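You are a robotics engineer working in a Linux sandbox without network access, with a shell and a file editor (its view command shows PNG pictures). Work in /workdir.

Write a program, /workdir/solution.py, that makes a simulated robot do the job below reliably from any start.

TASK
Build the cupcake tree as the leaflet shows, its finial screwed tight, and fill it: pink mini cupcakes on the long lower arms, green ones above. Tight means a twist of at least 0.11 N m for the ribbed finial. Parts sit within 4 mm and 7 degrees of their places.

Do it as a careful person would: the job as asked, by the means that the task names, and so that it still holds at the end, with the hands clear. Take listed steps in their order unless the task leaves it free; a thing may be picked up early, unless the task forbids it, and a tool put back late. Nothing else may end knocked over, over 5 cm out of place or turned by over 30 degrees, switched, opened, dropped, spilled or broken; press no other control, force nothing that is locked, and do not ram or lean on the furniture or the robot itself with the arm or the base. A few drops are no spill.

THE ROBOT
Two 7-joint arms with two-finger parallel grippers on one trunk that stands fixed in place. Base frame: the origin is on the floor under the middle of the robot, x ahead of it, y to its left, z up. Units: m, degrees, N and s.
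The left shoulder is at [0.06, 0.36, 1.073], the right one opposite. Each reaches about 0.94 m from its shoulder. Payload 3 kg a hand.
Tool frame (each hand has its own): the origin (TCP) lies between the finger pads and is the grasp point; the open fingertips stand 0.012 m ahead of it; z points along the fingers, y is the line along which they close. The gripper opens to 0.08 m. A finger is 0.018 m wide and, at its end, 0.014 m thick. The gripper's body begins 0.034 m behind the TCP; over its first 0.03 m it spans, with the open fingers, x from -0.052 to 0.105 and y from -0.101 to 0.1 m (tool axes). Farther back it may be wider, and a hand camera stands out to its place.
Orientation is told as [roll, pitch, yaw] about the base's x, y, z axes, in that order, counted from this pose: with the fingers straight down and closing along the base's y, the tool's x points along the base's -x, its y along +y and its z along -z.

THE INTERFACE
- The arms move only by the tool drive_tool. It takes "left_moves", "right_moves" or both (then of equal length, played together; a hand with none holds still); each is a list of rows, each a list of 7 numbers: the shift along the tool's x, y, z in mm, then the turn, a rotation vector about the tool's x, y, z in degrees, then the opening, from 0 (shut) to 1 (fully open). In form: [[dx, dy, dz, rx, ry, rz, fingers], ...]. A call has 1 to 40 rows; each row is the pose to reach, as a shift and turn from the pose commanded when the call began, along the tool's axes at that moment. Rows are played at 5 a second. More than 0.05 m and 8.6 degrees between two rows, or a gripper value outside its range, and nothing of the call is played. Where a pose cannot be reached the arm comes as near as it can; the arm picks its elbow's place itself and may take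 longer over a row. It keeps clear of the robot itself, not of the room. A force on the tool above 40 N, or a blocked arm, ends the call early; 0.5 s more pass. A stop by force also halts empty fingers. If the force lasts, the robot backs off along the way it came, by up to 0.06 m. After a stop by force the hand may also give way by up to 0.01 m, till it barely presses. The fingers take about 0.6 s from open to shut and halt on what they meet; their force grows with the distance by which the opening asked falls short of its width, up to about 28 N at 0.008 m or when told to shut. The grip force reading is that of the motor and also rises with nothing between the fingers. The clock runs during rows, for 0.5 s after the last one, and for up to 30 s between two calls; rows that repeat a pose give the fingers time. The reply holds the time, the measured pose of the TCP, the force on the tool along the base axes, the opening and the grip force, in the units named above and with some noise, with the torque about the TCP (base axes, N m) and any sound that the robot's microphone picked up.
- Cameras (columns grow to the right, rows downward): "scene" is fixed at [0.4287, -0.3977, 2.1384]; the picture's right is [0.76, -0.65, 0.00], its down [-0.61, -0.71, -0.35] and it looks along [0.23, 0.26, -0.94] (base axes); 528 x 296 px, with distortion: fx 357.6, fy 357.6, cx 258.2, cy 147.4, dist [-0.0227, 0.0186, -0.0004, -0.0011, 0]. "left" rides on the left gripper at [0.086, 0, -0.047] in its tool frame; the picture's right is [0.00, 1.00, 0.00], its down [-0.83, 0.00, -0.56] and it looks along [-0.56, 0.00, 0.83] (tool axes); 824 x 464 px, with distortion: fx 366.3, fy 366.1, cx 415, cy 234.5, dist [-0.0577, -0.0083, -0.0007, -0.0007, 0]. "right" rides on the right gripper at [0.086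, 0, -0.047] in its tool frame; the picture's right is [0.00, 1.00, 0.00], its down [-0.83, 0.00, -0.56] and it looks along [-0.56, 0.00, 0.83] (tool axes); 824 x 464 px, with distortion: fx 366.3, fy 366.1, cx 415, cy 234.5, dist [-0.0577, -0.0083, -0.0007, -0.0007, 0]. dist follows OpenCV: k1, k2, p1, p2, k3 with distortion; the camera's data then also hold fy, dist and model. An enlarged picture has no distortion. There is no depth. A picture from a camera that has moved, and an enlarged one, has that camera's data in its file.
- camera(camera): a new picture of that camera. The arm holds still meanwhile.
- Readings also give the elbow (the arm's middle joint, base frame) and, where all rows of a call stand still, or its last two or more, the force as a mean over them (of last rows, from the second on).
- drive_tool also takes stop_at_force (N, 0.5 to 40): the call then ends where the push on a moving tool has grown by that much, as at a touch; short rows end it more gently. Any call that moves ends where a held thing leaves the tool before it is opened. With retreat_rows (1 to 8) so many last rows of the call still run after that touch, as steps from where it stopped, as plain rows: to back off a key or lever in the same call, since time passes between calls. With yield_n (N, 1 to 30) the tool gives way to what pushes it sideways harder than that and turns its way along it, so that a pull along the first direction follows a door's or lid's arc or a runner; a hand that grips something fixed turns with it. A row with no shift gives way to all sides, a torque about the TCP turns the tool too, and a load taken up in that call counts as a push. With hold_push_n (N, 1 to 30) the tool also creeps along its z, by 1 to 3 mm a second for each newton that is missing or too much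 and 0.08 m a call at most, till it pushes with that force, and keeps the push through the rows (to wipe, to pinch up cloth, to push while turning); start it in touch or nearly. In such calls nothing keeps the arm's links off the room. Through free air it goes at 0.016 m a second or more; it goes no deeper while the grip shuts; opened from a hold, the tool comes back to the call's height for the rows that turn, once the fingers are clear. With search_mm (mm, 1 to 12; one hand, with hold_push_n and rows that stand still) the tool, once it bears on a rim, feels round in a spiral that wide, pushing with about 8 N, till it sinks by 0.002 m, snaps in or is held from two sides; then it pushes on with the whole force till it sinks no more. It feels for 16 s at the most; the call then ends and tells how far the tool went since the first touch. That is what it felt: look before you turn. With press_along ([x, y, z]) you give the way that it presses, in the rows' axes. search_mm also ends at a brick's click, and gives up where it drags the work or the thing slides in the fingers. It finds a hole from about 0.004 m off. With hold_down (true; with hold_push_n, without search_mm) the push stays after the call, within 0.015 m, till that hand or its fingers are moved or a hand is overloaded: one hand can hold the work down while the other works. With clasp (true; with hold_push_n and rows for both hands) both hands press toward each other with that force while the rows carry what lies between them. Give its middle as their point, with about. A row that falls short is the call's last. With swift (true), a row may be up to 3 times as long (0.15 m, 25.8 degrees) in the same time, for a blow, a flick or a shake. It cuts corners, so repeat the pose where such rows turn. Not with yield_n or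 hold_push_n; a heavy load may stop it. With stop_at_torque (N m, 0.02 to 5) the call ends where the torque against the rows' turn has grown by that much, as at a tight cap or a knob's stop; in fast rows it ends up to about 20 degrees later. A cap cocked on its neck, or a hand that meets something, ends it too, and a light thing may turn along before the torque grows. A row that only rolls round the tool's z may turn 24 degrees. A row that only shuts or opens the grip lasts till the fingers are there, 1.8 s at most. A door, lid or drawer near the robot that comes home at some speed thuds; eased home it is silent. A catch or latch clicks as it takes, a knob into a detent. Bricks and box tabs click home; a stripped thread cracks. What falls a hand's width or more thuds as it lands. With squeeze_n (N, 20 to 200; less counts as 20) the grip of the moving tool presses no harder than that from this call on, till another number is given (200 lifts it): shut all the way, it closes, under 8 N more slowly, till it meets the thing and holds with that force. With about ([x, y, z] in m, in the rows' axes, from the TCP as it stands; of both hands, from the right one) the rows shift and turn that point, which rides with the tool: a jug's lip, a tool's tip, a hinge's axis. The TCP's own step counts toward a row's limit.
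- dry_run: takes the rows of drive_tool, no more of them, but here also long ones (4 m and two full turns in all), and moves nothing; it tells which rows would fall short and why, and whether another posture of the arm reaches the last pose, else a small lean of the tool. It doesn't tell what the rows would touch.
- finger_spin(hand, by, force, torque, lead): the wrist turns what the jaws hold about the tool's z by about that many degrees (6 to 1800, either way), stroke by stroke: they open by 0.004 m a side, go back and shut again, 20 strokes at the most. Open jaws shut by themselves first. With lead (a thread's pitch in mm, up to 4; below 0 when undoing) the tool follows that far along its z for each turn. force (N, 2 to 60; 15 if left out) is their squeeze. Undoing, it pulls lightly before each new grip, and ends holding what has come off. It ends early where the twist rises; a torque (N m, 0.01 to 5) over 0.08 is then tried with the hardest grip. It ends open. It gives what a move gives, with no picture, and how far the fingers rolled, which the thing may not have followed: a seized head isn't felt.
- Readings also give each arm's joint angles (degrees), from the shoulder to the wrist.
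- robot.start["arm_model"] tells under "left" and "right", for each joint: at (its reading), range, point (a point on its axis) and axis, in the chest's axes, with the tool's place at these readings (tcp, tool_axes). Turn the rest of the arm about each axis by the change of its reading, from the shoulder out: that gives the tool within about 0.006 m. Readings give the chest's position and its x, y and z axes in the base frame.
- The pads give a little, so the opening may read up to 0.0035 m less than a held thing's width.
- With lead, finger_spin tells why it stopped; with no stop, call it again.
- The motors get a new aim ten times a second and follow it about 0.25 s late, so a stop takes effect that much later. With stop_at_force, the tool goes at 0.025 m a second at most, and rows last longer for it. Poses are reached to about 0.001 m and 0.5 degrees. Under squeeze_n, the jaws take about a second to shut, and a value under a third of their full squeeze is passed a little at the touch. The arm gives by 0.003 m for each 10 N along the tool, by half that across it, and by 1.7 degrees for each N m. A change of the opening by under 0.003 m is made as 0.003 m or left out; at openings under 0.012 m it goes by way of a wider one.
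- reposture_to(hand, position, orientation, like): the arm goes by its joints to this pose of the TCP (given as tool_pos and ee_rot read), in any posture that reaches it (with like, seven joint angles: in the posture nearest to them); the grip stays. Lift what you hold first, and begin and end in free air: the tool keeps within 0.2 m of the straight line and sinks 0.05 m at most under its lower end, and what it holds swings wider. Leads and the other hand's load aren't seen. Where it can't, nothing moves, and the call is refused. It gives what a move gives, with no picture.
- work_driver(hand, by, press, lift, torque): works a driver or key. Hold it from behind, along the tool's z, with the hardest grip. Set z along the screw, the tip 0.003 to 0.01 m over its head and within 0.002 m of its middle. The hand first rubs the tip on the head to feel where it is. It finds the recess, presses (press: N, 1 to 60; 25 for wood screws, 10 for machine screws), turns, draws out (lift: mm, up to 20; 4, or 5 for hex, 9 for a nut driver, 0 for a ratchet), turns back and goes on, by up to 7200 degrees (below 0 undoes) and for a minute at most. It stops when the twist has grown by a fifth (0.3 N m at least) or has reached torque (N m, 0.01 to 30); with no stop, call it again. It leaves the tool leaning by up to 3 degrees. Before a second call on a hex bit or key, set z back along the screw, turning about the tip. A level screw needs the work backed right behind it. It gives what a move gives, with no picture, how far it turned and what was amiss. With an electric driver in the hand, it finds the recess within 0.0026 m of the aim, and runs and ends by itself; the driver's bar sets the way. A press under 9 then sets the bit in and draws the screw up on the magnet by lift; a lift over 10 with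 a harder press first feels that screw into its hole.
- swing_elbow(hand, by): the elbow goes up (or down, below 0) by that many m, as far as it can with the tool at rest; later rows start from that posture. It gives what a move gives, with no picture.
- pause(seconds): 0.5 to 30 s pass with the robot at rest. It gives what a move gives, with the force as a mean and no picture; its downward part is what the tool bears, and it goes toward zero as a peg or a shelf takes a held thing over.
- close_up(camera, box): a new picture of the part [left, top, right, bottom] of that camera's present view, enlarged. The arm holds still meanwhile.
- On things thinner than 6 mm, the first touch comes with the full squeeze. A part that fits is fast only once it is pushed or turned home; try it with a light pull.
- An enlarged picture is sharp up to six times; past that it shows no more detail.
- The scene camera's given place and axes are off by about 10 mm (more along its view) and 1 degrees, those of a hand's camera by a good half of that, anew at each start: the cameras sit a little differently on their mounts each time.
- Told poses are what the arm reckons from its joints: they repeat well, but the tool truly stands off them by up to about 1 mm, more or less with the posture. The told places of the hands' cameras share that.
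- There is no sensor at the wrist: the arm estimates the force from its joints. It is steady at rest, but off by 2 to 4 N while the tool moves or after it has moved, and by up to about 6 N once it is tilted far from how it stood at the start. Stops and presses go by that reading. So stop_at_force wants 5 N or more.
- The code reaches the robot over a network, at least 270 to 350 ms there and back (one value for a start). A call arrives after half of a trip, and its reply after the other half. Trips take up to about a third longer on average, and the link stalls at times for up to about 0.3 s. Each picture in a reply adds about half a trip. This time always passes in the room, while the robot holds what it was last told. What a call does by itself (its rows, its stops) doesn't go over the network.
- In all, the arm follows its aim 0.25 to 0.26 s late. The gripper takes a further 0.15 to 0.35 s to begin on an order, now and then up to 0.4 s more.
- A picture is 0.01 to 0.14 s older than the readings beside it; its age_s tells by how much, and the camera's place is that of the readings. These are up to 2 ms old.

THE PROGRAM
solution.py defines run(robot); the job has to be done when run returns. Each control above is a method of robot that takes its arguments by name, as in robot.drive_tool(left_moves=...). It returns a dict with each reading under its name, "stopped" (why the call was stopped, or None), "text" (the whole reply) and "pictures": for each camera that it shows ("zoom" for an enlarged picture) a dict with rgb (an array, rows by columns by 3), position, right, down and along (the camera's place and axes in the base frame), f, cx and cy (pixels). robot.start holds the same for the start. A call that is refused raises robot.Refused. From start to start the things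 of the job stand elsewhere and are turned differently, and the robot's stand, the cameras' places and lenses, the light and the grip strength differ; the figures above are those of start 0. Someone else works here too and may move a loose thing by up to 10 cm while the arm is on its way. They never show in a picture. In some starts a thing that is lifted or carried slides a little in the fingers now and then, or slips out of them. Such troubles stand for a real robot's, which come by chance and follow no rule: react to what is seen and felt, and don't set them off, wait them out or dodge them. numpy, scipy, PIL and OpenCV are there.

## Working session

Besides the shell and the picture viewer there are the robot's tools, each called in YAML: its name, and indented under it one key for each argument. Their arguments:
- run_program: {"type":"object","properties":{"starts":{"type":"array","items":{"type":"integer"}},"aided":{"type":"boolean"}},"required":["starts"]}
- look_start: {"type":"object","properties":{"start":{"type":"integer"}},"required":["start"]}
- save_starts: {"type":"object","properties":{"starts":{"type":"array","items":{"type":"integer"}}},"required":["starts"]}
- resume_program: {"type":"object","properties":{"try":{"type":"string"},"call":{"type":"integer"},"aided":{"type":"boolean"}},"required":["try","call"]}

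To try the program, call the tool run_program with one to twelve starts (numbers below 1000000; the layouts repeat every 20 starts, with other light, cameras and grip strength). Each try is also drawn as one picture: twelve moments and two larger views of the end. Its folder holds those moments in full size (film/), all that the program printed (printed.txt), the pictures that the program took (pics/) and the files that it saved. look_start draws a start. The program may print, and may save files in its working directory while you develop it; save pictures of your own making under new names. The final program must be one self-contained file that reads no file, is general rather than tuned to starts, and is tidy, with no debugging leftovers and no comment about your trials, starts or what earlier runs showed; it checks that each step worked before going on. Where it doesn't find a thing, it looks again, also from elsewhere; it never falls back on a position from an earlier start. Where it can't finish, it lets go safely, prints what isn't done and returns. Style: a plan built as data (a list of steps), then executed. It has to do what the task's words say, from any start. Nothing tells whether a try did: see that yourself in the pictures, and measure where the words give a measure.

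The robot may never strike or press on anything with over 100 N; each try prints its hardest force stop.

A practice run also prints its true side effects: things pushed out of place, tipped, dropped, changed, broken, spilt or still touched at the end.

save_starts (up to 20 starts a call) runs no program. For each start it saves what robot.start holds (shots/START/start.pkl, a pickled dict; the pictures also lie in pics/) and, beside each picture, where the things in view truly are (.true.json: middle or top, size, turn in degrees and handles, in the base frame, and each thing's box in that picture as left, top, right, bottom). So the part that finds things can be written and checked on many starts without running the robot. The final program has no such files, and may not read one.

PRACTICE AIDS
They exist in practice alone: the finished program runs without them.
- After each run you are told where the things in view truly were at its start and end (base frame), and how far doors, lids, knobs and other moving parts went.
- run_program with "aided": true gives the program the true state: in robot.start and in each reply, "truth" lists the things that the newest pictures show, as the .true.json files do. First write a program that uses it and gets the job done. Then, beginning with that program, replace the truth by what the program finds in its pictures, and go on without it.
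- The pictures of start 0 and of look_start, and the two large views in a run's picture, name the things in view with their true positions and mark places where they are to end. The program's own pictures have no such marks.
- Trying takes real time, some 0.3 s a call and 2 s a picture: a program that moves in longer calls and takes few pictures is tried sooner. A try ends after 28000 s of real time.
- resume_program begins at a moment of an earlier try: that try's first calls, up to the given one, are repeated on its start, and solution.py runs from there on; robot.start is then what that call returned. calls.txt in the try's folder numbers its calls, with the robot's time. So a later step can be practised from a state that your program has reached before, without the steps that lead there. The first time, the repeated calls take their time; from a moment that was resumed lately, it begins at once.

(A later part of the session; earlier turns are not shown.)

```bash
cd /workdir; cat src/c_hand.py src/d_room.py
```

```text
# ---------------------------------------------------------------- the hands

TOOL = np.diag([-1.0, 1, -1, 1])
CAMERA = frame(-0.0857, 0, 0.0476, pitch=-34.21) @ np.diag([1.0, 1, -1, 1])[:, [1, 0, 2, 3]]
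FULL_OPENING, JAW_STEP, ROWS_PER_CALL = 0.08, 0.0028, 21
WRIST_HEIGHT, WRIST_OFFSET, WRIST_WIDTH, WRIST_RADIUS, STRETCH = 0.207, 0.088, 0.075, 0.055, 0.719
ROLL_MIDDLE, ROLL_RANGE, INWARD_LEAN, STRAIGHT_ELBOW = -45, 156, 38, 27
LIGHT_SQUEEZE = 0.25  # between the grip force of empty jaws and that of a pinch


class Hand:
    def __init__(self, robot, side):
        self.robot, self.side, self.readings = robot, side, robot.start
        self.sign = 1 if side == "left" else -1
        self.shoulder = np.array(robot.start["chest position"]) + (0.06, 0.36 * self.sign, 0)
        self.home = frame(*self.shoulder + (0.36, 0.09 * self.sign, 0))
        self.optics = robot.start["pictures"][side]
        self.aim = told_pose(self.optics) @ inv(CAMERA)
        self.bias = self.aim[:3, 3] - self.reading("tool_pos")
        self.opening = min(FULL_OPENING, self.width)
        self.fix = np.eye(4)  # from the camera's told pose to its true one
        self.white = white_of(self.optics)
        self.load = None      # the part between the jaws
        self.grip = None      # the hand's pose in that part's frame
        self.source = None    # the hand's pose when it took the part

    def reading(self, name):
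        return np.array(self.readings[f"{self.side}_{name}"])

    @property
    def width(self):
        return float(self.reading("gripper_width"))

    @property
    def pose(self):
        pose = frame(*self.reading("tool_pos") + self.bias)
        pose[:3, :3] = Rotation.from_euler("xyz", self.reading("ee_rot"), degrees=True).as_matrix()
        return pose

    def bearing(self, poses):
        return np.arctan2(poses[..., 1, 3] - self.shoulder[1], poses[..., 0, 3] - self.shoulder[0]) / DEGREE

    def roll(self, poses):
        """The last joint's angle from the middle of its range."""
        return wrapped(self.sign * (heading(poses) - self.bearing(poses)) - ROLL_MIDDLE)

    def wrist(self, poses):
        """The wrist's middle, and the direction along its axle to the side where the forearm joins it."""
        axis = poses[..., :3, 2]
        top = poses[..., :3, 3] + WRIST_HEIGHT * axis
        outward = (top - self.shoulder) * (1, 1, 0)
        outward = unit(outward - axis * (outward * axis).sum(-1, keepdims=True))
        return top - WRIST_OFFSET * outward, self.sign * np.cross(outward, axis)

    def stretch_left(self, poses):
        return STRETCH - norm(self.wrist(poses)[0] - self.shoulder, axis=-1)

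    def wrist_gap(self, poses, cloud):
        middle, along = self.wrist(poses)
        return cKDTree(cloud).query([middle, middle + WRIST_WIDTH * along])[0].min(0) - WRIST_RADIUS

    def reach(self, poses):
        """How far the arm is from its limits; a degree of the wrist counts as a millimetre."""
        inward = unit((self.shoulder - poses[..., :3, 3]) * (1, 1, 0))
        lean = np.arcsin((inward * poses[..., :3, 2]).sum(-1)) / DEGREE
        angle_left = np.minimum(ROLL_RANGE - abs(self.roll(poses)), INWARD_LEAN - lean)
        return np.minimum(self.stretch_left(poses), angle_left * MM)

    def drawn_in(self, pose, slack):
        """The pose, moved toward the shoulder if it leaves the arm less slack than that."""
        inward = unit((self.shoulder - pose[:3, 3]) * (1, 1, 0))
        return frame(*inward * max(0.0, 1.1 * (slack - self.stretch_left(pose)))) @ pose

    def bend_elbow(self):
        """Rows cannot draw back an arm whose elbow has gone through straight, so it goes by its joints."""
        joints = self.reading("joint angles")
        if joints[3] < STRAIGHT_ELBOW:
            joints[3] = 2 * STRAIGHT_ELBOW
            place = self.drawn_in(self.pose, 0.025)[:3, 3] - self.bias
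            self.readings = self.robot.reposture_to(hand=self.side, position=place.tolist(), like=joints.tolist(),
                                                    orientation=self.reading("ee_rot").tolist())
            self.aim = self.pose

    def glide(self, start, end, stride):
        """The poses of a straight move that turns the way that the wrist can."""
        turn = self.sign * (self.roll(end) - self.roll(start)) + self.bearing(end) - self.bearing(start)
        shift = end[:3, 3] - start[:3, 3]
        lean, last_lean = (step_of(inv(upright(pose)) @ pose) for pose in (start, end))
        count = int(max(norm(shift) / stride, np.hypot(turn, norm(last_lean - lean) / DEGREE) / 7.8)) + 1
        return [frame(*start[:3, 3] + share * shift, heading(start) + share * turn)
                @ motion(lean + share * (last_lean - lean)) for share in np.arange(1, count + 1) / count]

    def drive(self, poses, **options):
        """Plays the poses as rows, and tells why the arm stopped early if it did."""
        for first in range(0, len(poses), ROWS_PER_CALL):
            batch = [self.drawn_in(pose, 0.0015) for pose in poses[first:first + ROWS_PER_CALL]]
            rows = [[*step_of(TOOL @ inv(self.aim) @ pose @ TOOL) / spread(1, 1, 1, 1, 1, 1),
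                     self.opening / FULL_OPENING] for pose in batch]
            self.readings = self.robot.drive_tool(**{self.side + "_moves": np.array(rows).tolist()}, **options)
            if self.readings["stopped"]:
                self.aim = self.pose
                return self.readings["stopped"]
            self.aim = batch[-1]
        return None

    def follow(self, poses):
        stopped = self.drive(poses)
        if stopped or gap(self.pose, poses[-1]) > 0.012:
            self.aim = self.pose
            raise Trouble(f"the {self.side} hand did not get where it should: {stopped or 'out of reach'}")

    def go(self, pose, stride=0.02):
        self.follow(self.glide(self.aim, pose, stride))

    def settle(self, pose):
        """Goes to a pose close by, and takes out the error with which the arm follows."""
        for _ in range(3):
            self.aim = self.pose
            self.go(pose)
            if norm(self.pose[:2, 3] - pose[:2, 3]) < 0.5 * MM:
                break

    def feel(self, pose, force):
        """Moves slowly toward the pose, and tells whether it met something."""
        stopped = self.drive(self.glide(self.aim, pose, 0.02), stop_at_force=force)
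        if stopped and "left the tool" in stopped:
            raise Trouble(f"the {self.side} hand lost what it held")
        return bool(stopped)

    def set_jaws(self, width, rows=3):
        self.opening = width
        self.drive([self.aim] * rows)

    def pinch(self, width):
        """Closes lightly on a soft part.

        Jaws that halt short of the opening asked go on to squeeze hard. So they close to just clear of the
        part, and are then asked for a little less than their shortest step, which takes them past their aim.
        """
        self.set_jaws(width + JAW_STEP, rows=1)
        for share in (0.83, 0.92):
            if self.width > width + JAW_STEP / 2:
                self.set_jaws(self.width - share * JAW_STEP, rows=1)
        self.opening = self.width + 0.5 * MM

    def holds_load(self):
        if not self.load.kind.soft:
            return self.width > self.load.kind.width / 2
        return np.mean([self.robot.pause(seconds=0.5)[f"{self.side}_gripper_force"] for _ in range(6)]) > LIGHT_SQUEEZE

    def tighten(self):
        """Screws for some turns, and tells whether the twist rose to the finial's torque."""
        self.readings = self.robot.finger_spin(hand=self.side, by=1800, force=20, torque=FINIAL_TORQUE,
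                                               lead=THREAD_PITCH_MM)
        self.aim, self.opening = self.pose, self.width
        return "rose to the torque" in self.readings["text"]

    def view(self):
        return View(self.robot.camera(camera=self.side)["pictures"][self.side], self.fix, self.white)

    def close_up(self, point, radius):
        lens = Lens(self.optics, self.pose @ CAMERA @ self.fix)
        share = max(1 / 6, 2 * radius * lens.scale(point) / lens.size[1])
        if share > 0.8:
            return self.view()
        half = share * lens.size / 2
        middle = np.clip(lens.project(point), half, lens.size - half)
        box = np.round(np.r_[middle - half, middle + half]).astype(int).tolist()
        return View(self.robot.close_up(camera=self.side, box=box)["pictures"]["zoom"], self.fix, self.white)


# ---------------------------------------------------------------- room to move

# The hand as boxes in mm, from (x, |y|, z) to (x, |y|, z); the fingers' y counts from their pads.
BODY = np.array([[(-28, -103, 34), (28, 103, 150)], [(28, -20, 45), (54, 20, 90)],
                 [(-118, -20, 44), (-28, 20, 90)]]) * MM
NECK_RADIUS, NECK_START = 0.046, 0.09
FINGERS = np.array([[(-9, 0, -12), (9, 14, 12)], [(-11, 6, 15), (11, 27, 34)]]) * MM
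BODY_CORNERS = np.vstack([block(*box.T) for box in BODY])
FINGER_ALLOWANCE = 0.008  # the fingers may pass this much closer than the body
HOLDER_HEIGHT = 0.035     # of the racks and blocks on the mat
TIGHT, AMPLE = 0.004, 0.014
SEEN_HOME, SEEN_LEVEL = 0.006, 7 * DEGREE  # how near its seat a part must be seen
RIGHTING_TILTS = (14, 26, 70)  # from the first two a round part drops onto its base; the last is a halfway stop
# Where the foot may go: the grid's spacing, how far, by which turns, and how reluctantly
SITE_SEARCHES = [(0.011, 0.046, range(-24, 25, 4), 0), (0.018, 0.15, range(-30, 30, 6), 2.5)]


def clearance(poses, opening, cloud, floor):
    """For each pose of a hand, its gap to the cloud of points and to the holders on the mat."""
    gaps = carried(poses, BODY_CORNERS)[..., 2].min(-1) - floor - HOLDER_HEIGHT
    low, high = poses[:, :3, 3].min(0), poses[:, :3, 3].max(0)
    cloud = cloud[((cloud > low - (0.16, 0.16, 0.035)) & (cloud < high + (0.16, 0.16, 1))).all(1)]
    if len(cloud):
        local = ((cloud - poses[:, None, :3, 3]) @ poses[:, :3, :3]).astype(np.float32).T
        local[1] = abs(local[1])
        beside, below = np.hypot(local[0], local[1]) - NECK_RADIUS, NECK_START - local[2]
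        gaps = np.minimum(gaps, np.where(below > 0, np.hypot(np.maximum(beside, 0), below), beside).min(0))
        for boxes, allowance in ((BODY, 0), (FINGERS + (0, opening / 2, 0), FINGER_ALLOWANCE)):
            for first, last in boxes.astype(np.float32)[..., None, None]:
                beyond = np.maximum(first - local, local - last)
                distance = np.sqrt((np.maximum(beyond, 0) ** 2).sum(0)) + np.minimum(beyond.max(0), 0)
                gaps = np.minimum(gaps, distance.min(0) + allowance)
    return gaps


class Move(NamedTuple):
    margin: float
    hand: Hand
    part: Part
    seat: int
    turn: np.ndarray  # to the like-shaped pose of the part that goes onto the seat
    grip: np.ndarray  # the hand's pose in that frame


class Room:
    """The mat's height and the parts, as far as they are known."""

    def __init__(self, floor=None, parts=()):
        self.floor, self.parts = floor, list(parts)
        self.holders = np.zeros((0, 3))

    def cloud(self, without=None):
        return np.vstack([self.holders] + [part.points for part in self.parts if part is not without])

    def loose(self, kind):
        return [part for part in self.parts if part.kind is kind and not part.seat]

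    def placed(self, name):
        return sorted((part for part in self.parts if part.seat and part.seat[0] == name), key=lambda part: part.seat)

    def seats(self, step):
        """The step's seats, each as its base and its pose."""
        return [(base, base.pose @ seat) for base in self.placed(step.base) for seat in step.seats]

    def empty_seats(self, step):
        taken = [part.seat[1] for part in self.placed(step.name)]
        return [number for number in range(len(self.seats(step))) if number not in taken]

    def perched(self, step):
        """The loose parts that lie on the step's empty seats, each with the seat's number."""
        return [(part, number) for part in self.loose(step.kind) for number in self.empty_seats(step)
                if norm(part.mark - carried(self.seats(step)[number][1], step.kind.mark)) < 0.025]

    def note_seated(self, step):
        """Counts the parts that were last seen in their seats as placed. One that sits askew stays loose."""
        for part, number in self.perched(step):
            off = part.pose - self.seats(step)[number][1]
            if norm(carried(off, step.kind.mark)) < SEEN_HOME and norm(off[:3, 2]) < SEEN_LEVEL:
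                part.seat = step.name, number

    def after(self, step):
        """The room as it will be after that step."""
        moved = self.loose(step.kind)[:len(self.seats(step))]
        return Room(self.floor, [part for part in self.parts if part not in moved]
                    + [Part(step.kind, pose, (step.name, number)) for number, (_, pose) in enumerate(self.seats(step))])

    def after_move(self, step, move):
        return Room(self.floor, [part for part in self.parts if part is not move.part]
                    + [Part(step.kind, self.seats(step)[move.seat][1], (step.name, move.seat))])

    def margin(self, hand, poses, without=None):
        cloud = self.cloud(without)
        return np.min([hand.reach(poses), hand.wrist_gap(poses, cloud),
                       clearance(poses, hand.opening, cloud, self.floor)], axis=0)

    def route(self, hand, end):
        """The rows of the best way there: straight, or else up, across and down."""
        cloud, start = self.cloud(hand.load), hand.aim
        nearby = cKDTree(cloud) if hand.load else None
        bends = [upright(pose) if tilt(pose) > TOPPLED else pose for pose in (start, end)]
        options = [[start, end]] + [
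            [start, *(hand.drawn_in(raised(pose, height - pose[2, 3]), 0.008) for pose in bends), end]
            for height in max(start[2, 3], end[2, 3]) + np.arange(0, 0.22, 0.03)]
        rated = []
        for corners in options:
            poses = np.array([start] + [pose for leg in zip(corners, corners[1:]) for pose in hand.glide(*leg, 0.015)])
            gaps = np.min([hand.reach(poses) + AMPLE, hand.wrist_gap(poses, cloud),
                           clearance(poses, hand.opening, cloud, self.floor or 0)], axis=0)
            if hand.load:
                points = carried(poses @ inv(hand.grip), hand.load.kind.hull)
                gaps = np.minimum(gaps, nearby.query(points, distance_upper_bound=0.03)[0].min(1) - 0.003)
            if gaps.min() >= min(0.001, gaps[0] - 0.002):
                rated.append((len(poses) + np.exp((0.016 - gaps) / 0.0025).sum(), corners))
        if not rated:
            raise Trouble(f"there is no free way for the {hand.side} hand")
        _, corners = min(rated, key=lambda rating: rating[0])
        stride = 0.035 if hand.load else 0.045
        return [pose for leg in zip(corners, corners[1:]) for pose in (*hand.glide(*leg, stride), leg[1])]

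    def viewpoints(self, hand, part, yaw):
        """Poses on several sides from which the hand sees the part well, the best first."""
        cloud, rated = self.cloud(part) - part.mark, []
        stands = [(pitch, ahead, height) for pitch in (0, -12, -24)
                  for ahead, height in ((0, 0.06), (0.01, 0.09), (0.03, 0.12), (0.05, 0.16), (0.08, 0.22))]
        for turn in (0, 25, -25, 50, -50, 90, -90, 135, -135, 180):
            poses = np.array([frame(*part.mark, yaw + turn, pitch) @ frame(-ahead, 0, height)
                              for pitch, ahead, height in stands])
            sights = unit((poses @ CAMERA)[:, :3, 3] - part.mark)
            along = sights @ cloud.T
            hidden = ((along > 0.015) & ((cloud ** 2).sum(1) - along ** 2 < 0.025 ** 2)).sum(1)
            costs = np.array(stands) @ (-0.004, 0, 1) + 0.001 * abs(turn) + 0.002 * hidden
            costs[self.margin(hand, poses) < 0.01] = np.inf
            rated.append((costs.min(), poses[costs.argmin()]))
        return [pose for cost, pose in sorted(rated, key=lambda rating: rating[0]) if cost < np.inf]


class Ways:
    """The ways in which the hands can bring these parts to the empty seats of a step."""

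    def __init__(self, room, hands, step, parts, grips, known_gaps=None):
        kind, cloud = step.kind, room.cloud()
        self.hands, self.parts, self.kind, self.grips = hands, parts, kind, grips
        self.seats = {number: room.seats(step)[number][1] for number in room.empty_seats(step)}
        self.leans = np.arcsin(grips[:, 2, 0]) / DEGREE
        self.picks, self.places, self.gaps = {}, {}, known_gaps or {}
        for part in parts:
            stages = raised(part.pose @ grips, np.linspace(0, kind.hover, 3))
            gaps = [clearance(poses, kind.opening, cloud, room.floor) for poses in stages]
            steepness = 0.0002 * np.maximum(tilt(stages[0]) - 16, 0)
            for hand in hands:
                margins = np.min([*gaps, *hand.reach(stages), hand.wrist_gap(stages[0], cloud)], axis=0)
                self.picks[part, hand] = np.minimum(margins, AMPLE) - steepness
        for number, seat in self.seats.items():
            top = max(step.depth + APPROACH, step.stop + kind.hover)
            stages = raised(seat @ grips, np.linspace(step.stop, top, 3))
            if number not in self.gaps:
                filled = np.r_[cloud, carried(raised(seat, step.stop), kind.hull)]
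                self.gaps[number] = [clearance(poses, kind.opening, filled, room.floor) for poses in stages]
            for hand in hands:
                margins = np.min([*self.gaps[number], *hand.reach(stages)], axis=0)
                self.places[number, hand] = np.minimum(margins, AMPLE) - 0.0001 * abs(self.leans)

    def best(self, part, number):
        grips = self.grips
        turns = heading(grips)[:, None] - heading(grips)
        unlike = abs(wrapped(turns, self.kind.symmetry)) + abs(self.leans[:, None] - self.leans) > 0.1
        moves = []
        for hand in self.hands:
            before, after = (hand.roll(pose @ grips) for pose in (part.pose, self.seats[number]))
            margins = np.minimum(self.picks[part, hand][:, None], self.places[number, hand])
            margins -= unlike + 5e-6 * (abs(before[:, None] - after) + 2 * abs(after))
            pick, place = np.unravel_index(margins.argmax(), margins.shape)
            moves.append(Move(margins.max(), hand, part, number, frame(yaw=turns[pick, place]), grips[place]))
        return max(moves, key=lambda move: move.margin)

    def share_out(self):
        """A move from the kit for each seat, the tightest first."""
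        loose = [part for part in self.parts if not part.seat]
        table = {(part, number): self.best(part, number) for part in loose for number in self.seats}
        plans = [sorted((table[pair] for pair in zip(order, self.seats)), key=lambda move: move.margin)
                 for order in permutations(loose, len(self.seats))]
        return max(plans, key=lambda plan: [round(move.margin, 4) for move in plan])


def next_move(room, hands, step, grips):
    """The move to make next. It must not block those that follow.

    A cupcake that no hand can take straight to its seat is handed on by way of another seat.
    """
    def tightest(move):
        then = room.after_move(step, move)
        rest = Ways(then, hands, step, then.loose(step.kind), grips).share_out()
        return min(later.margin for later in [move] + rest)

    relays = room.placed(step.name) if step.kind.soft else []
    ways = Ways(room, hands, step, room.loose(step.kind) + relays, grips)
    if room.perched(step):
        return ways.best(*room.perched(step)[0])
    plan = ways.share_out()
    if not step.kind.soft:
        return max(plan, key=tightest)
    easy = [move for move in plan if move.margin > TIGHT]
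    return easy[0] if easy else max(plan[:1] + [ways.best(part, plan[0].seat) for part in relays],
                                    key=lambda move: move.margin)


def plan_righting(room, kit, hands, part):
    """The hand, the grip and the free site on the mat for standing up a round part that lies on its side.

    The hand leans one way to take the part and the other way to put it down. To lean so far it needs the
    room over the bare mat, so the rack counts as the arms that it held.
    """
    kind = part.kind
    low = Room(room.floor - HOLDER_HEIGHT + 0.005, room.parts + kit.loose(LONG_ARM) + kit.loose(SHORT_ARM))
    low.holders = room.holders
    marks = np.array([other.mark[:2] for other in kit.parts])
    spots = block(*(np.arange(first, last, 0.025) for first, last in zip(marks.min(0), marks.max(0))), [room.floor])
    openness = cKDTree(low.cloud(part)[:, :2]).query(spots[:, :2])[0]
    order = np.argsort(0.15 * norm(spots - part.mark, axis=1) + 0.2 * spots[:, 0] - np.minimum(openness, 0.11))
    spots = spots[order[openness[order] > 0.048][:24]]

    def ease(hand, poses, steep):
        margins = np.min([low.margin(hand, raised(poses, height), part) for height in (0, kind.hover)], axis=0)
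        return np.minimum(margins, AMPLE) - 0.0002 * np.maximum(tilt(poses) - steep, 0)

    level = np.arctan2(-part.pose[2, 1], -part.pose[2, 0]) / DEGREE  # the spin with which the jaws are level
    for spin, tipped in product((level, level + 15, level - 15), RIGHTING_TILTS if len(spots) else []):
        options, height = [], 0.002 - carried(frame(pitch=tipped), kind.hull)[:, 2].min()
        for hand, turn, lean in product(hands, (0, 180), range(-10, 51, 6)):
            hand.opening = kind.opening
            grip = frame(*kind.mark, spin, -lean - tipped) @ frame(z=0.004, yaw=turn)
            taking, = ease(hand, part.pose @ grip[None], steep=25)
            if taking > 0:
                sites = np.array([frame(*spot + height * UP, hand.bearing(frame(*spot)) + aside, tipped)
                                  for spot in spots for aside in (60, -60, 90, -90, 120, -120, 30, -30, 0)])
                sites = sites @ frame(yaw=-spin)
                scores = np.minimum(taking, ease(hand, sites @ grip, steep=40)) - 1e-5 * np.arange(len(sites))
                options.append((scores.max(), hand, grip, sites[scores.argmax()]))
        if any(score > 0 for score, *_ in options):
            return max(options, key=lambda option: option[0])[1:]
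    raise Trouble(f"no hand has room to stand up the {kind.name}")


def choose_site(room, hands, foot):
    """Rehearses the plan with the foot shifted and turned a little, for the most room in all its steps.

    Gives the like-shaped pose of the foot from which the tree counts, and that pose at the best site.
    """
    known_gaps = {}

    def crowding(site, total, bound):
        rooms = [Room(room.floor, [part for part in room.parts if part is not foot] + [Part(FOOT, site, ("foot", 0))])]
        for step in PLAN[1:-1]:
            rooms.append(rooms[-1].after(step))
        for step, then in reversed(list(zip(PLAN[1:], rooms))):
            parts = [] if step.kind.soft else then.loose(step.kind)
            ways = Ways(then, hands, step, parts, step.kind.grips, known_gaps.get(step.name))
            known_gaps[step.name] = ways.gaps
            margins = ([move.margin for move in ways.share_out()] if parts else
                       [max(ways.places[number, hand].max() for hand in hands) for number in ways.seats])
            total += np.exp(-np.array(margins) / 0.003).sum()
            if total > bound:
                break
        return total

    neighbours = cKDTree(room.cloud(foot)[:, :2])
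    best = np.inf, None, None
    for spacing, radius, turns, penalty in SITE_SEARCHES:
        for shift in sorted(block(*[np.arange(-8, 9) * spacing] * 2, [0]), key=norm):
            cost = penalty + norm(shift)
            if norm(shift) > radius or (shift.any() and neighbours.query((foot.mark + shift)[:2])[0] < 0.09):
                continue
            for count, turn in product((0, 60), turns):
                if cost < best[0]:
                    start = foot.pose @ frame(yaw=count)
                    site = frame(*shift) @ start @ frame(yaw=turn)
                    best = min(best, (crowding(site, cost, best[0]), start, site), key=lambda option: option[0])
    return best[1:]
```

```bash
cd /workdir; cat src/e_job.py; cat dev/build.py
```

```text
# ---------------------------------------------------------------- the job

LOOKOUTS = [(0.66, 0.22, 1.05), (0.7, 0.34, 1.05), (0.72, 0.15, 1.06), (0.56, 0.3, 1.08)]  # x, |y|, z
LOOKOUT_PITCH = 12
TABLE_HEIGHT, TABLE_SPAN = 0.78, 0.15  # where the mat is looked for
# The hand's yaw and pitch, and where it has the target: ahead, aside and below
CALIBRATION_VIEWS = [(0, 0, 0.04, 0, 0.16), (0, 18, 0, 0, 0.09), (55, 0, 0.02, 0.04, 0.1), (0, -12, 0.03, -0.04, 0.09),
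                     (-60, -8, -0.02, 0, 0.07), (-115, 8, 0.02, 0, 0.08), (-170, 0, -0.03, 0, 0.12)]
PART_SPANS = [spread(3, 3, 1, 1, 1, 4), spread(7, 7, 2, 1, 1, 8)]
GRIP_SPANS = [spread(0.6, 1, 5, 0.5, 6, 0.5), spread(4, 1, 8, 0.5, 10, 0.5), spread(10, 1, 14, 2, 25, 3)]
# Where a part is tried next if it does not go in: mm, mm and degrees from its seat
TRIES = [(0, 0, 0), (0, 0, 0), (1.4, 0, 3), (-1.4, 0, -3), (0, 1.4, -3), (0, -1.4, 3)]
FELT_HOME = 0.0025  # how near its seat a part must be felt
SLIDE = 0.008       # how far a part may slide between the fingers without its showing
HOLDER_DEPTH = 0.03
SETBACKS_IN_A_ROW, MOVES_PER_STEP = 5, 12


class Job:
    def __init__(self, robot):
        self.hands = [Hand(robot, side) for side in ("left", "right")]
        self.room = Room()
        self.kit = None  # the room as it was first seen
        self.views = []  # of the last survey

    # -- moving

    def travel(self, hand, pose):
        if gap(hand.aim, pose) > MM:
            hand.follow(self.room.route(hand, pose))

    def make_way(self, hand):
        for other in self.hands:
            if other is not hand:
                self.travel(other, other.home)

    def nearest_hand(self, point):
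        hand = min(self.hands, key=lambda hand: norm(hand.shoulder - point))
        self.make_way(hand)
        return hand

    # -- looking

    def survey(self, floor_span=MM):
        """Finds the loose parts anew, from one place after another until the whole kit is accounted for."""
        found, views = [part for part in self.room.parts if part.seat], []
        for x, y, z in LOOKOUTS:
            for hand in sorted(self.hands, key=lambda hand: hand.sign * hand.aim[1, 3]):
                hand.opening = FULL_OPENING
                self.travel(hand, frame(x, y * hand.sign, z, pitch=LOOKOUT_PITCH))
                views.append(hand.view())
            if self.room.floor is None:
                fits = [fit for view in views[-2:] for fit in view.search(HUB, 2, TABLE_HEIGHT, TABLE_SPAN)]
                floors = [fit.pose[2, 3] for fit in fits if fit.edges > 0.7]
                if not floors:
                    continue
                self.room.floor = np.median(floors)
            if self.kit:
                found += [part for part in self.room.parts
                          if part not in found and any(view.shows(part) for view in views[-2:])]
            found += take_stock(views[-2:], self.room.floor, floor_span, found)
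            if len(found) == sum(KIT.values()):
                break
        self.room.parts, self.views = found, views

    def calibrate(self, hand, target):
        """Finds how the hand's camera sits, from views of one part. Gives the mat's height as it saw it."""
        self.make_way(hand)
        sightings, misfit = [], np.inf
        for yaw, pitch, ahead, aside, height in CALIBRATION_VIEWS:
            poses = raised(frame(*target.mark, yaw * hand.sign, pitch) @ frame(-ahead, -aside, height),
                           np.arange(0, 0.05, 0.01))
            poses = poses[self.room.margin(hand, poses) > 0.01]
            if not len(poses):
                continue
            self.travel(hand, poses[0])
            slack = 14 if len(sightings) < 3 else 7
            view = hand.close_up(target.mark, target.kind.size + slack * MM)
            fit = view.locate(target.kind, target.pose, spread(slack, slack, slack, 1.5, 1.5, 6))
            if fit.good:
                sightings.append((view.told, inv(view.pose) @ fit.pose))
                hand.fix, target.pose, misfit = adjust_camera(sightings, target)
        if len(sightings) < 5 or misfit > 0.5 * MM:
            hand.fix = np.eye(4)
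            raise Trouble(f"the {hand.side} camera's views of a {target.kind.name} do not agree")
        return target.mark[2] - target.kind.mark[2] - target.kind.rest

    def measure(self, hand, part, yaw=None, spans=PART_SPANS):
        """Refines a part's pose: from where the hand is, or else from the side that the yaw gives."""
        kind = part.kind
        viewpoints = self.room.viewpoints(hand, part, heading(hand.aim) if yaw is None else yaw)
        for pose in ([hand.aim] if yaw is None else []) + viewpoints[:2]:
            self.travel(hand, pose)
            for _ in range(2):
                attempts = [(part.pose, span) for span in spans] + ([] if part.seat else kind.upsets(part.pose))
                fit = hand.close_up(part.mark, kind.size + 0.004).best_fit(kind, attempts)
                if not fit.good:
                    break
                before, part.pose = part.mark, fit.pose
                if norm(part.mark - before) < 0.005:
                    return
        if not part.seat:
            self.room.parts.remove(part)
        raise Missing(part)

    def check(self, hand, part):
        """Makes sure, from where the hand is, that a part has not been moved."""
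        fit = hand.view().locate(part.kind, part.pose, PART_SPANS[-1])
        if not fit.good or norm(carried(fit.pose, part.kind.mark) - part.mark) > SEEN_HOME:
            raise Missing(part)

    def check_neighbours(self, hand, part):
        """Makes sure that no cupcake has been put down beside the part."""
        view = hand.view()
        for kind in (PINK, GREEN):
            for fit in view.search(kind, 1, self.room.floor, MM, self.room.parts):
                stray = Part(kind, fit.pose)
                if norm(stray.mark - part.mark) < 0.1 and not any(map(stray.overlaps, self.room.parts)):
                    self.room.parts.append(stray)
                    raise Trouble(f"a {kind.name} has been moved")

    def confirm(self, part):
        """Takes a close look at a loose part that may be there, and counts it in if it is."""
        hand = self.nearest_hand(part.mark)
        self.room.parts = [other for other in self.room.parts if other is not part] + [part]
        with suppress(Missing):
            self.measure(hand, part, hand.bearing(part.pose))

    def look_for(self, step):
        """Looks for parts that have got astray: on the step's empty seats, then lying on the table."""
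        kind, room = step.kind, self.room
        if not step.screw:
            for part, _ in room.perched(step):
                self.confirm(part)
            for number in set(room.empty_seats(step)) - {number for _, number in room.perched(step)}:
                if lacking(kind, room.parts):
                    self.confirm(Part(kind, room.seats(step)[number][1]))
            room.note_seated(step)
        if kind.tilts and lacking(kind, room.parts):
            for part in find_fallen(self.views, kind, room.floor, room.parts):
                self.confirm(part)

    def measure_grip(self, hand, least_slide=0.0):
        """Finds how the load sits between the jaws."""
        kind = hand.load.kind
        view = hand.close_up(carried(hand.pose @ inv(hand.grip), kind.mark), kind.size + 0.008)
        pose = view.told @ inv(CAMERA)
        attempts = [(pose @ inv(hand.grip), span) for span in GRIP_SPANS]
        fit = view.best_fit(kind.gripped(hand.grip), attempts, pose, lead=0.25)
        if not fit.good:
            raise Trouble(f"the {kind.name} does not sit in the {hand.side} hand as it should")
        if gap(pose, fit.pose @ hand.grip) > least_slide:
            hand.grip = inv(fit.pose) @ pose

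    # -- handling

    def pick(self, hand, part, grip, lift):
        """Picks the part up, unless a close look shows that another grip should be chosen."""
        kind, expected = part.kind, part.pose
        hand.opening = kind.opening
        self.travel(hand, raised(part.pose @ grip, kind.hover))
        self.measure(hand, part)
        self.check_neighbours(hand, part)
        if gap(expected, part.pose) > 0.008 and self.room.margin(hand, part.pose @ grip[None])[0] < TIGHT:
            return False
        over = raised(part.pose @ grip, kind.hover)
        if gap(hand.aim, over) > 0.012:
            self.travel(hand, over)
        hand.settle(raised(over, -0.015))
        if hand.feel(part.pose @ grip, force=6 if kind.soft else 8):
            hand.go(over)
            raise Trouble(f"the {hand.side} hand met something over the {kind.name}")
        if kind.soft:
            hand.pinch(kind.width)
        else:
            hand.set_jaws(0.0)
        hand.load, hand.grip, hand.source, part.seat = part, inv(part.pose) @ hand.pose, hand.pose, None
        if abs(hand.width - kind.width) > 0.003:
            self.release(hand)
            raise Trouble(f"the {hand.side} hand did not get hold of the {kind.name}")
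        hand.go(raised(hand.aim, lift), stride=0.012)
        return True

    def release(self, hand):
        kind, hand.load = hand.load.kind, None
        hand.set_jaws(kind.opening)
        hand.go(raised(hand.aim, kind.hover))

    def lower(self, hand, seat, depth, stop):
        """Feels the load down along the seat's axis, and tells whether it got there."""
        def height():
            return (inv(seat) @ hand.pose @ inv(hand.grip))[2, 3]

        soft = hand.load.kind.soft
        goal = stop if stop or soft else -SLIDE
        for force in (6, 9, 12):
            before = height()
            touched = hand.feel(hand.aim @ inv(hand.grip) @ frame(z=goal - before) @ hand.grip, force)
            if height() < stop + FELT_HOME:
                return touched or goal == stop
            if soft or height() > min(before - MM, depth - 0.002):
                break
        return goal != stop and height() < SLIDE

    def carry(self, hand, seat, depth, stop):
        """Brings the load over a seat, if the hand has room there as it now holds the load."""
        poses = seat @ raised(hand.grip, np.array([stop, depth + APPROACH]))
        if self.room.margin(hand, poses, hand.load).min() < -0.006:
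            raise Trouble(f"the {hand.load.kind.name} has slid too far in the {hand.side} hand")
        if gap(hand.aim, poses[-1]) > 0.008:
            self.travel(hand, poses[-1])

    def insert(self, hand, seat, depth, stop=0.0):
        """Brings the load into a seat. Where it catches, it is lifted and tried a little aside."""
        self.carry(hand, seat, depth, stop)
        for x, y, yaw in TRIES:
            self.measure_grip(hand)
            self.carry(hand, seat, depth, stop)
            aim = seat @ frame(x * MM, y * MM, 0, yaw)
            hand.settle(aim @ frame(z=depth + 0.004) @ hand.grip)
            if self.lower(hand, aim, depth, stop):
                return
            hand.go(aim @ frame(z=depth + APPROACH) @ hand.grip)
        raise Trouble(f"the {hand.load.kind.name} does not go in")

    def grip_for_shift(self, hand, part, site, grips):
        hand.opening = part.kind.opening
        margins = np.min([self.room.margin(hand, pose @ raised(grips, height), part)
                          for pose in (part.pose, site) for height in (0, part.kind.hover)], axis=0)
        preference = abs(wrapped(heading(site @ grips) - hand.bearing(site))) + 100 * abs(grips[:, 2, 0])
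        best = np.argmax(np.minimum(margins, 0.03) - 2e-5 * preference)
        if margins[best] < 0:
            raise Trouble(f"no hand has room to move the {part.kind.name}")
        return grips[best]

    def fetch(self, part):
        """Stands a part that has got out of easy reach in its place in the kit."""
        site = frame(*self.kit.loose(part.kind)[0].pose[:2, 3], self.room.floor, heading(part.pose))
        hand = self.nearest_hand(part.mark)
        if self.pick(hand, part, self.grip_for_shift(hand, part, site, part.kind.more_grips), part.kind.hover):
            self.insert(hand, site, HOLDER_DEPTH)
            part.pose = site
            self.release(hand)

    def stand_up(self, part):
        hand, grip, site = plan_righting(self.room, self.kit, self.hands, part)
        self.make_way(hand)
        if self.pick(hand, part, grip, part.kind.hover):
            self.travel(hand, raised(site @ hand.grip, part.kind.hover))
            hand.feel(site @ hand.grip, force=6)
            part.pose = site
            if not part.lies:
                part.pose = frame(*site[:2, 3], self.room.floor)
            self.release(hand)
            self.measure(hand, part, hand.bearing(site))

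    def empty_hands(self):
        """Puts back what a hand still holds."""
        for hand in self.hands:
            hand.bend_elbow()
            if hand.load and hand.holds_load():
                try:
                    self.insert(hand, hand.load.pose, HOLDER_DEPTH)
                except Trouble:
                    self.travel(hand, raised(hand.source, hand.load.kind.hover))
                    hand.feel(hand.source, force=6)
            if hand.load:
                self.release(hand)

    # -- steps

    def prepare(self):
        self.room = Room()
        self.survey(floor_span=0.01)
        floors = []
        for hand in self.hands:
            targets = self.room.loose(HUB) + self.room.loose(LONG_ARM)
            if not targets:
                raise Trouble("the kit is not to be seen")
            x, y, z = LOOKOUTS[0]
            floors.append(self.calibrate(hand, min(targets, key=lambda part: norm(part.mark - (x, y * hand.sign, z)))))
        self.room.floor = np.mean(floors)

    def note_kit(self):
        unseen = [kind.name for kind in KIT if lacking(kind, self.room.parts)]
        if unseen:
            raise Trouble("not to be found: " + ", ".join(unseen))
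        self.kit = Room(self.room.floor, map(copy, self.room.parts))
        self.room.holders = np.vstack([carried(part.pose, ring(*part.kind.holder, 24) * MM)
                                       for part in self.room.parts if part.kind.holder])

    def place_foot(self, step):
        foot, = self.room.loose(FOOT)
        hand = self.nearest_hand(foot.mark)
        self.measure(hand, foot, hand.bearing(foot.pose), spans=())
        foot.pose, site = choose_site(self.room, self.hands, foot)
        if self.pick(hand, foot, self.grip_for_shift(hand, foot, site, FOOT.grips), lift=0.015):
            hand.go(raised(site @ hand.grip, 0.015), stride=0.012)
            foot.pose = site
            hand.go(site @ hand.grip, stride=0.005)
            self.release(hand)
            self.measure(hand, foot)
            foot.seat = step.name, 0

    def place_next(self, step):
        kind = step.kind
        for part in self.room.loose(kind):
            if part.lies:
                return self.stand_up(part)
        move = next_move(self.room, self.hands, step, kind.grips)
        if move.margin < MM and kind.more_grips is not None:
            if step.screw:
                return self.fetch(move.part)
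            move = max(move, next_move(self.room, self.hands, step, kind.more_grips), key=lambda move: move.margin)
        margin, hand, part, number, turn, grip = move
        if margin < -0.003:
            raise Trouble(f"no hand has room to place a {kind.name}")
        part.pose = part.pose @ turn
        self.make_way(hand)
        base, seat = self.room.seats(step)[number]
        hand.opening = kind.opening
        if not self.room.perched(step):
            self.measure(hand, base, heading(seat @ grip))
            _, seat = self.room.seats(step)[number]
        if not self.pick(hand, part, grip, kind.hover):
            return None
        self.measure_grip(hand, least_slide=0.005)
        if base.kind is FOOT:
            self.carry(hand, seat, step.depth, step.stop)
            self.check(hand, base)
        self.insert(hand, seat, step.depth, step.stop)
        tight = not step.screw or any(hand.tighten() for _ in range(5))
        part.pose = seat
        self.release(hand)
        if not tight:
            raise Trouble(f"the {kind.name} does not get tight")
        self.measure(hand, part)
        return self.room.note_seated(step)

    def to_do(self, step):
        return len(self.room.empty_seats(step)) if step.base else 1 - len(self.room.placed(step.name))

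    def do(self, step):
        if self.to_do(step):
            self.look_for(step)
        if len(self.room.loose(step.kind)) < self.to_do(step):
            raise Trouble(f"a {step.kind.name} is not to be found")
        for _ in range(MOVES_PER_STEP):
            if not self.to_do(step):
                return
            (self.place_next if step.base else self.place_foot)(step)
        raise Trouble(f"a {step.kind.name} does not stay in its place")

    def work(self):
        self.empty_hands()
        if not self.kit:
            self.prepare()
        self.survey()
        if not self.kit:
            self.note_kit()
        for step in PLAN:
            self.do(step)

    def progress(self):
        return sum(bool(part.seat) for part in self.room.parts)

    def finish(self):
        self.empty_hands()
        for hand in self.hands:
            self.travel(hand, hand.home)


def run(robot):
    job = Job(robot)
    setbacks = []  # how far the job had got at each
    while setbacks.count(job.progress()) < SETBACKS_IN_A_ROW:
        try:
            job.work()
            break
        except (Trouble, robot.Refused) as trouble:
            print("Setback:", trouble)
            if isinstance(trouble, Missing) and trouble.part.kind is FOOT:
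                trouble.part.seat = None
            setbacks.append(job.progress())
    try:
        job.finish()
    except (Trouble, robot.Refused) as trouble:
        print("The hands could not be drawn back:", trouble)
    undone = list(dropwhile(lambda step: not job.to_do(step), PLAN))
    print("Not done: " + ", ".join(step.name for step in undone) if undone else "The tree is built and filled.")
import sys,glob
src=''.join(open(f).read() for f in sorted(glob.glob('/workdir/src/?_*.py')))
a=sys.argv[1:]
if a and a[0]=='final': open('/workdir/solution.py','w').write(src); print(len(src.split('\n')),'lines'); sys.exit()
res=(a[0],int(a[1])) if len(a)>1 else None
open('/workdir/solution.py','w').write(src+'\n\nRESUME=%r; STOP=%r\n'%(res,None)+open('/workdir/dev/harness.py').read())
```

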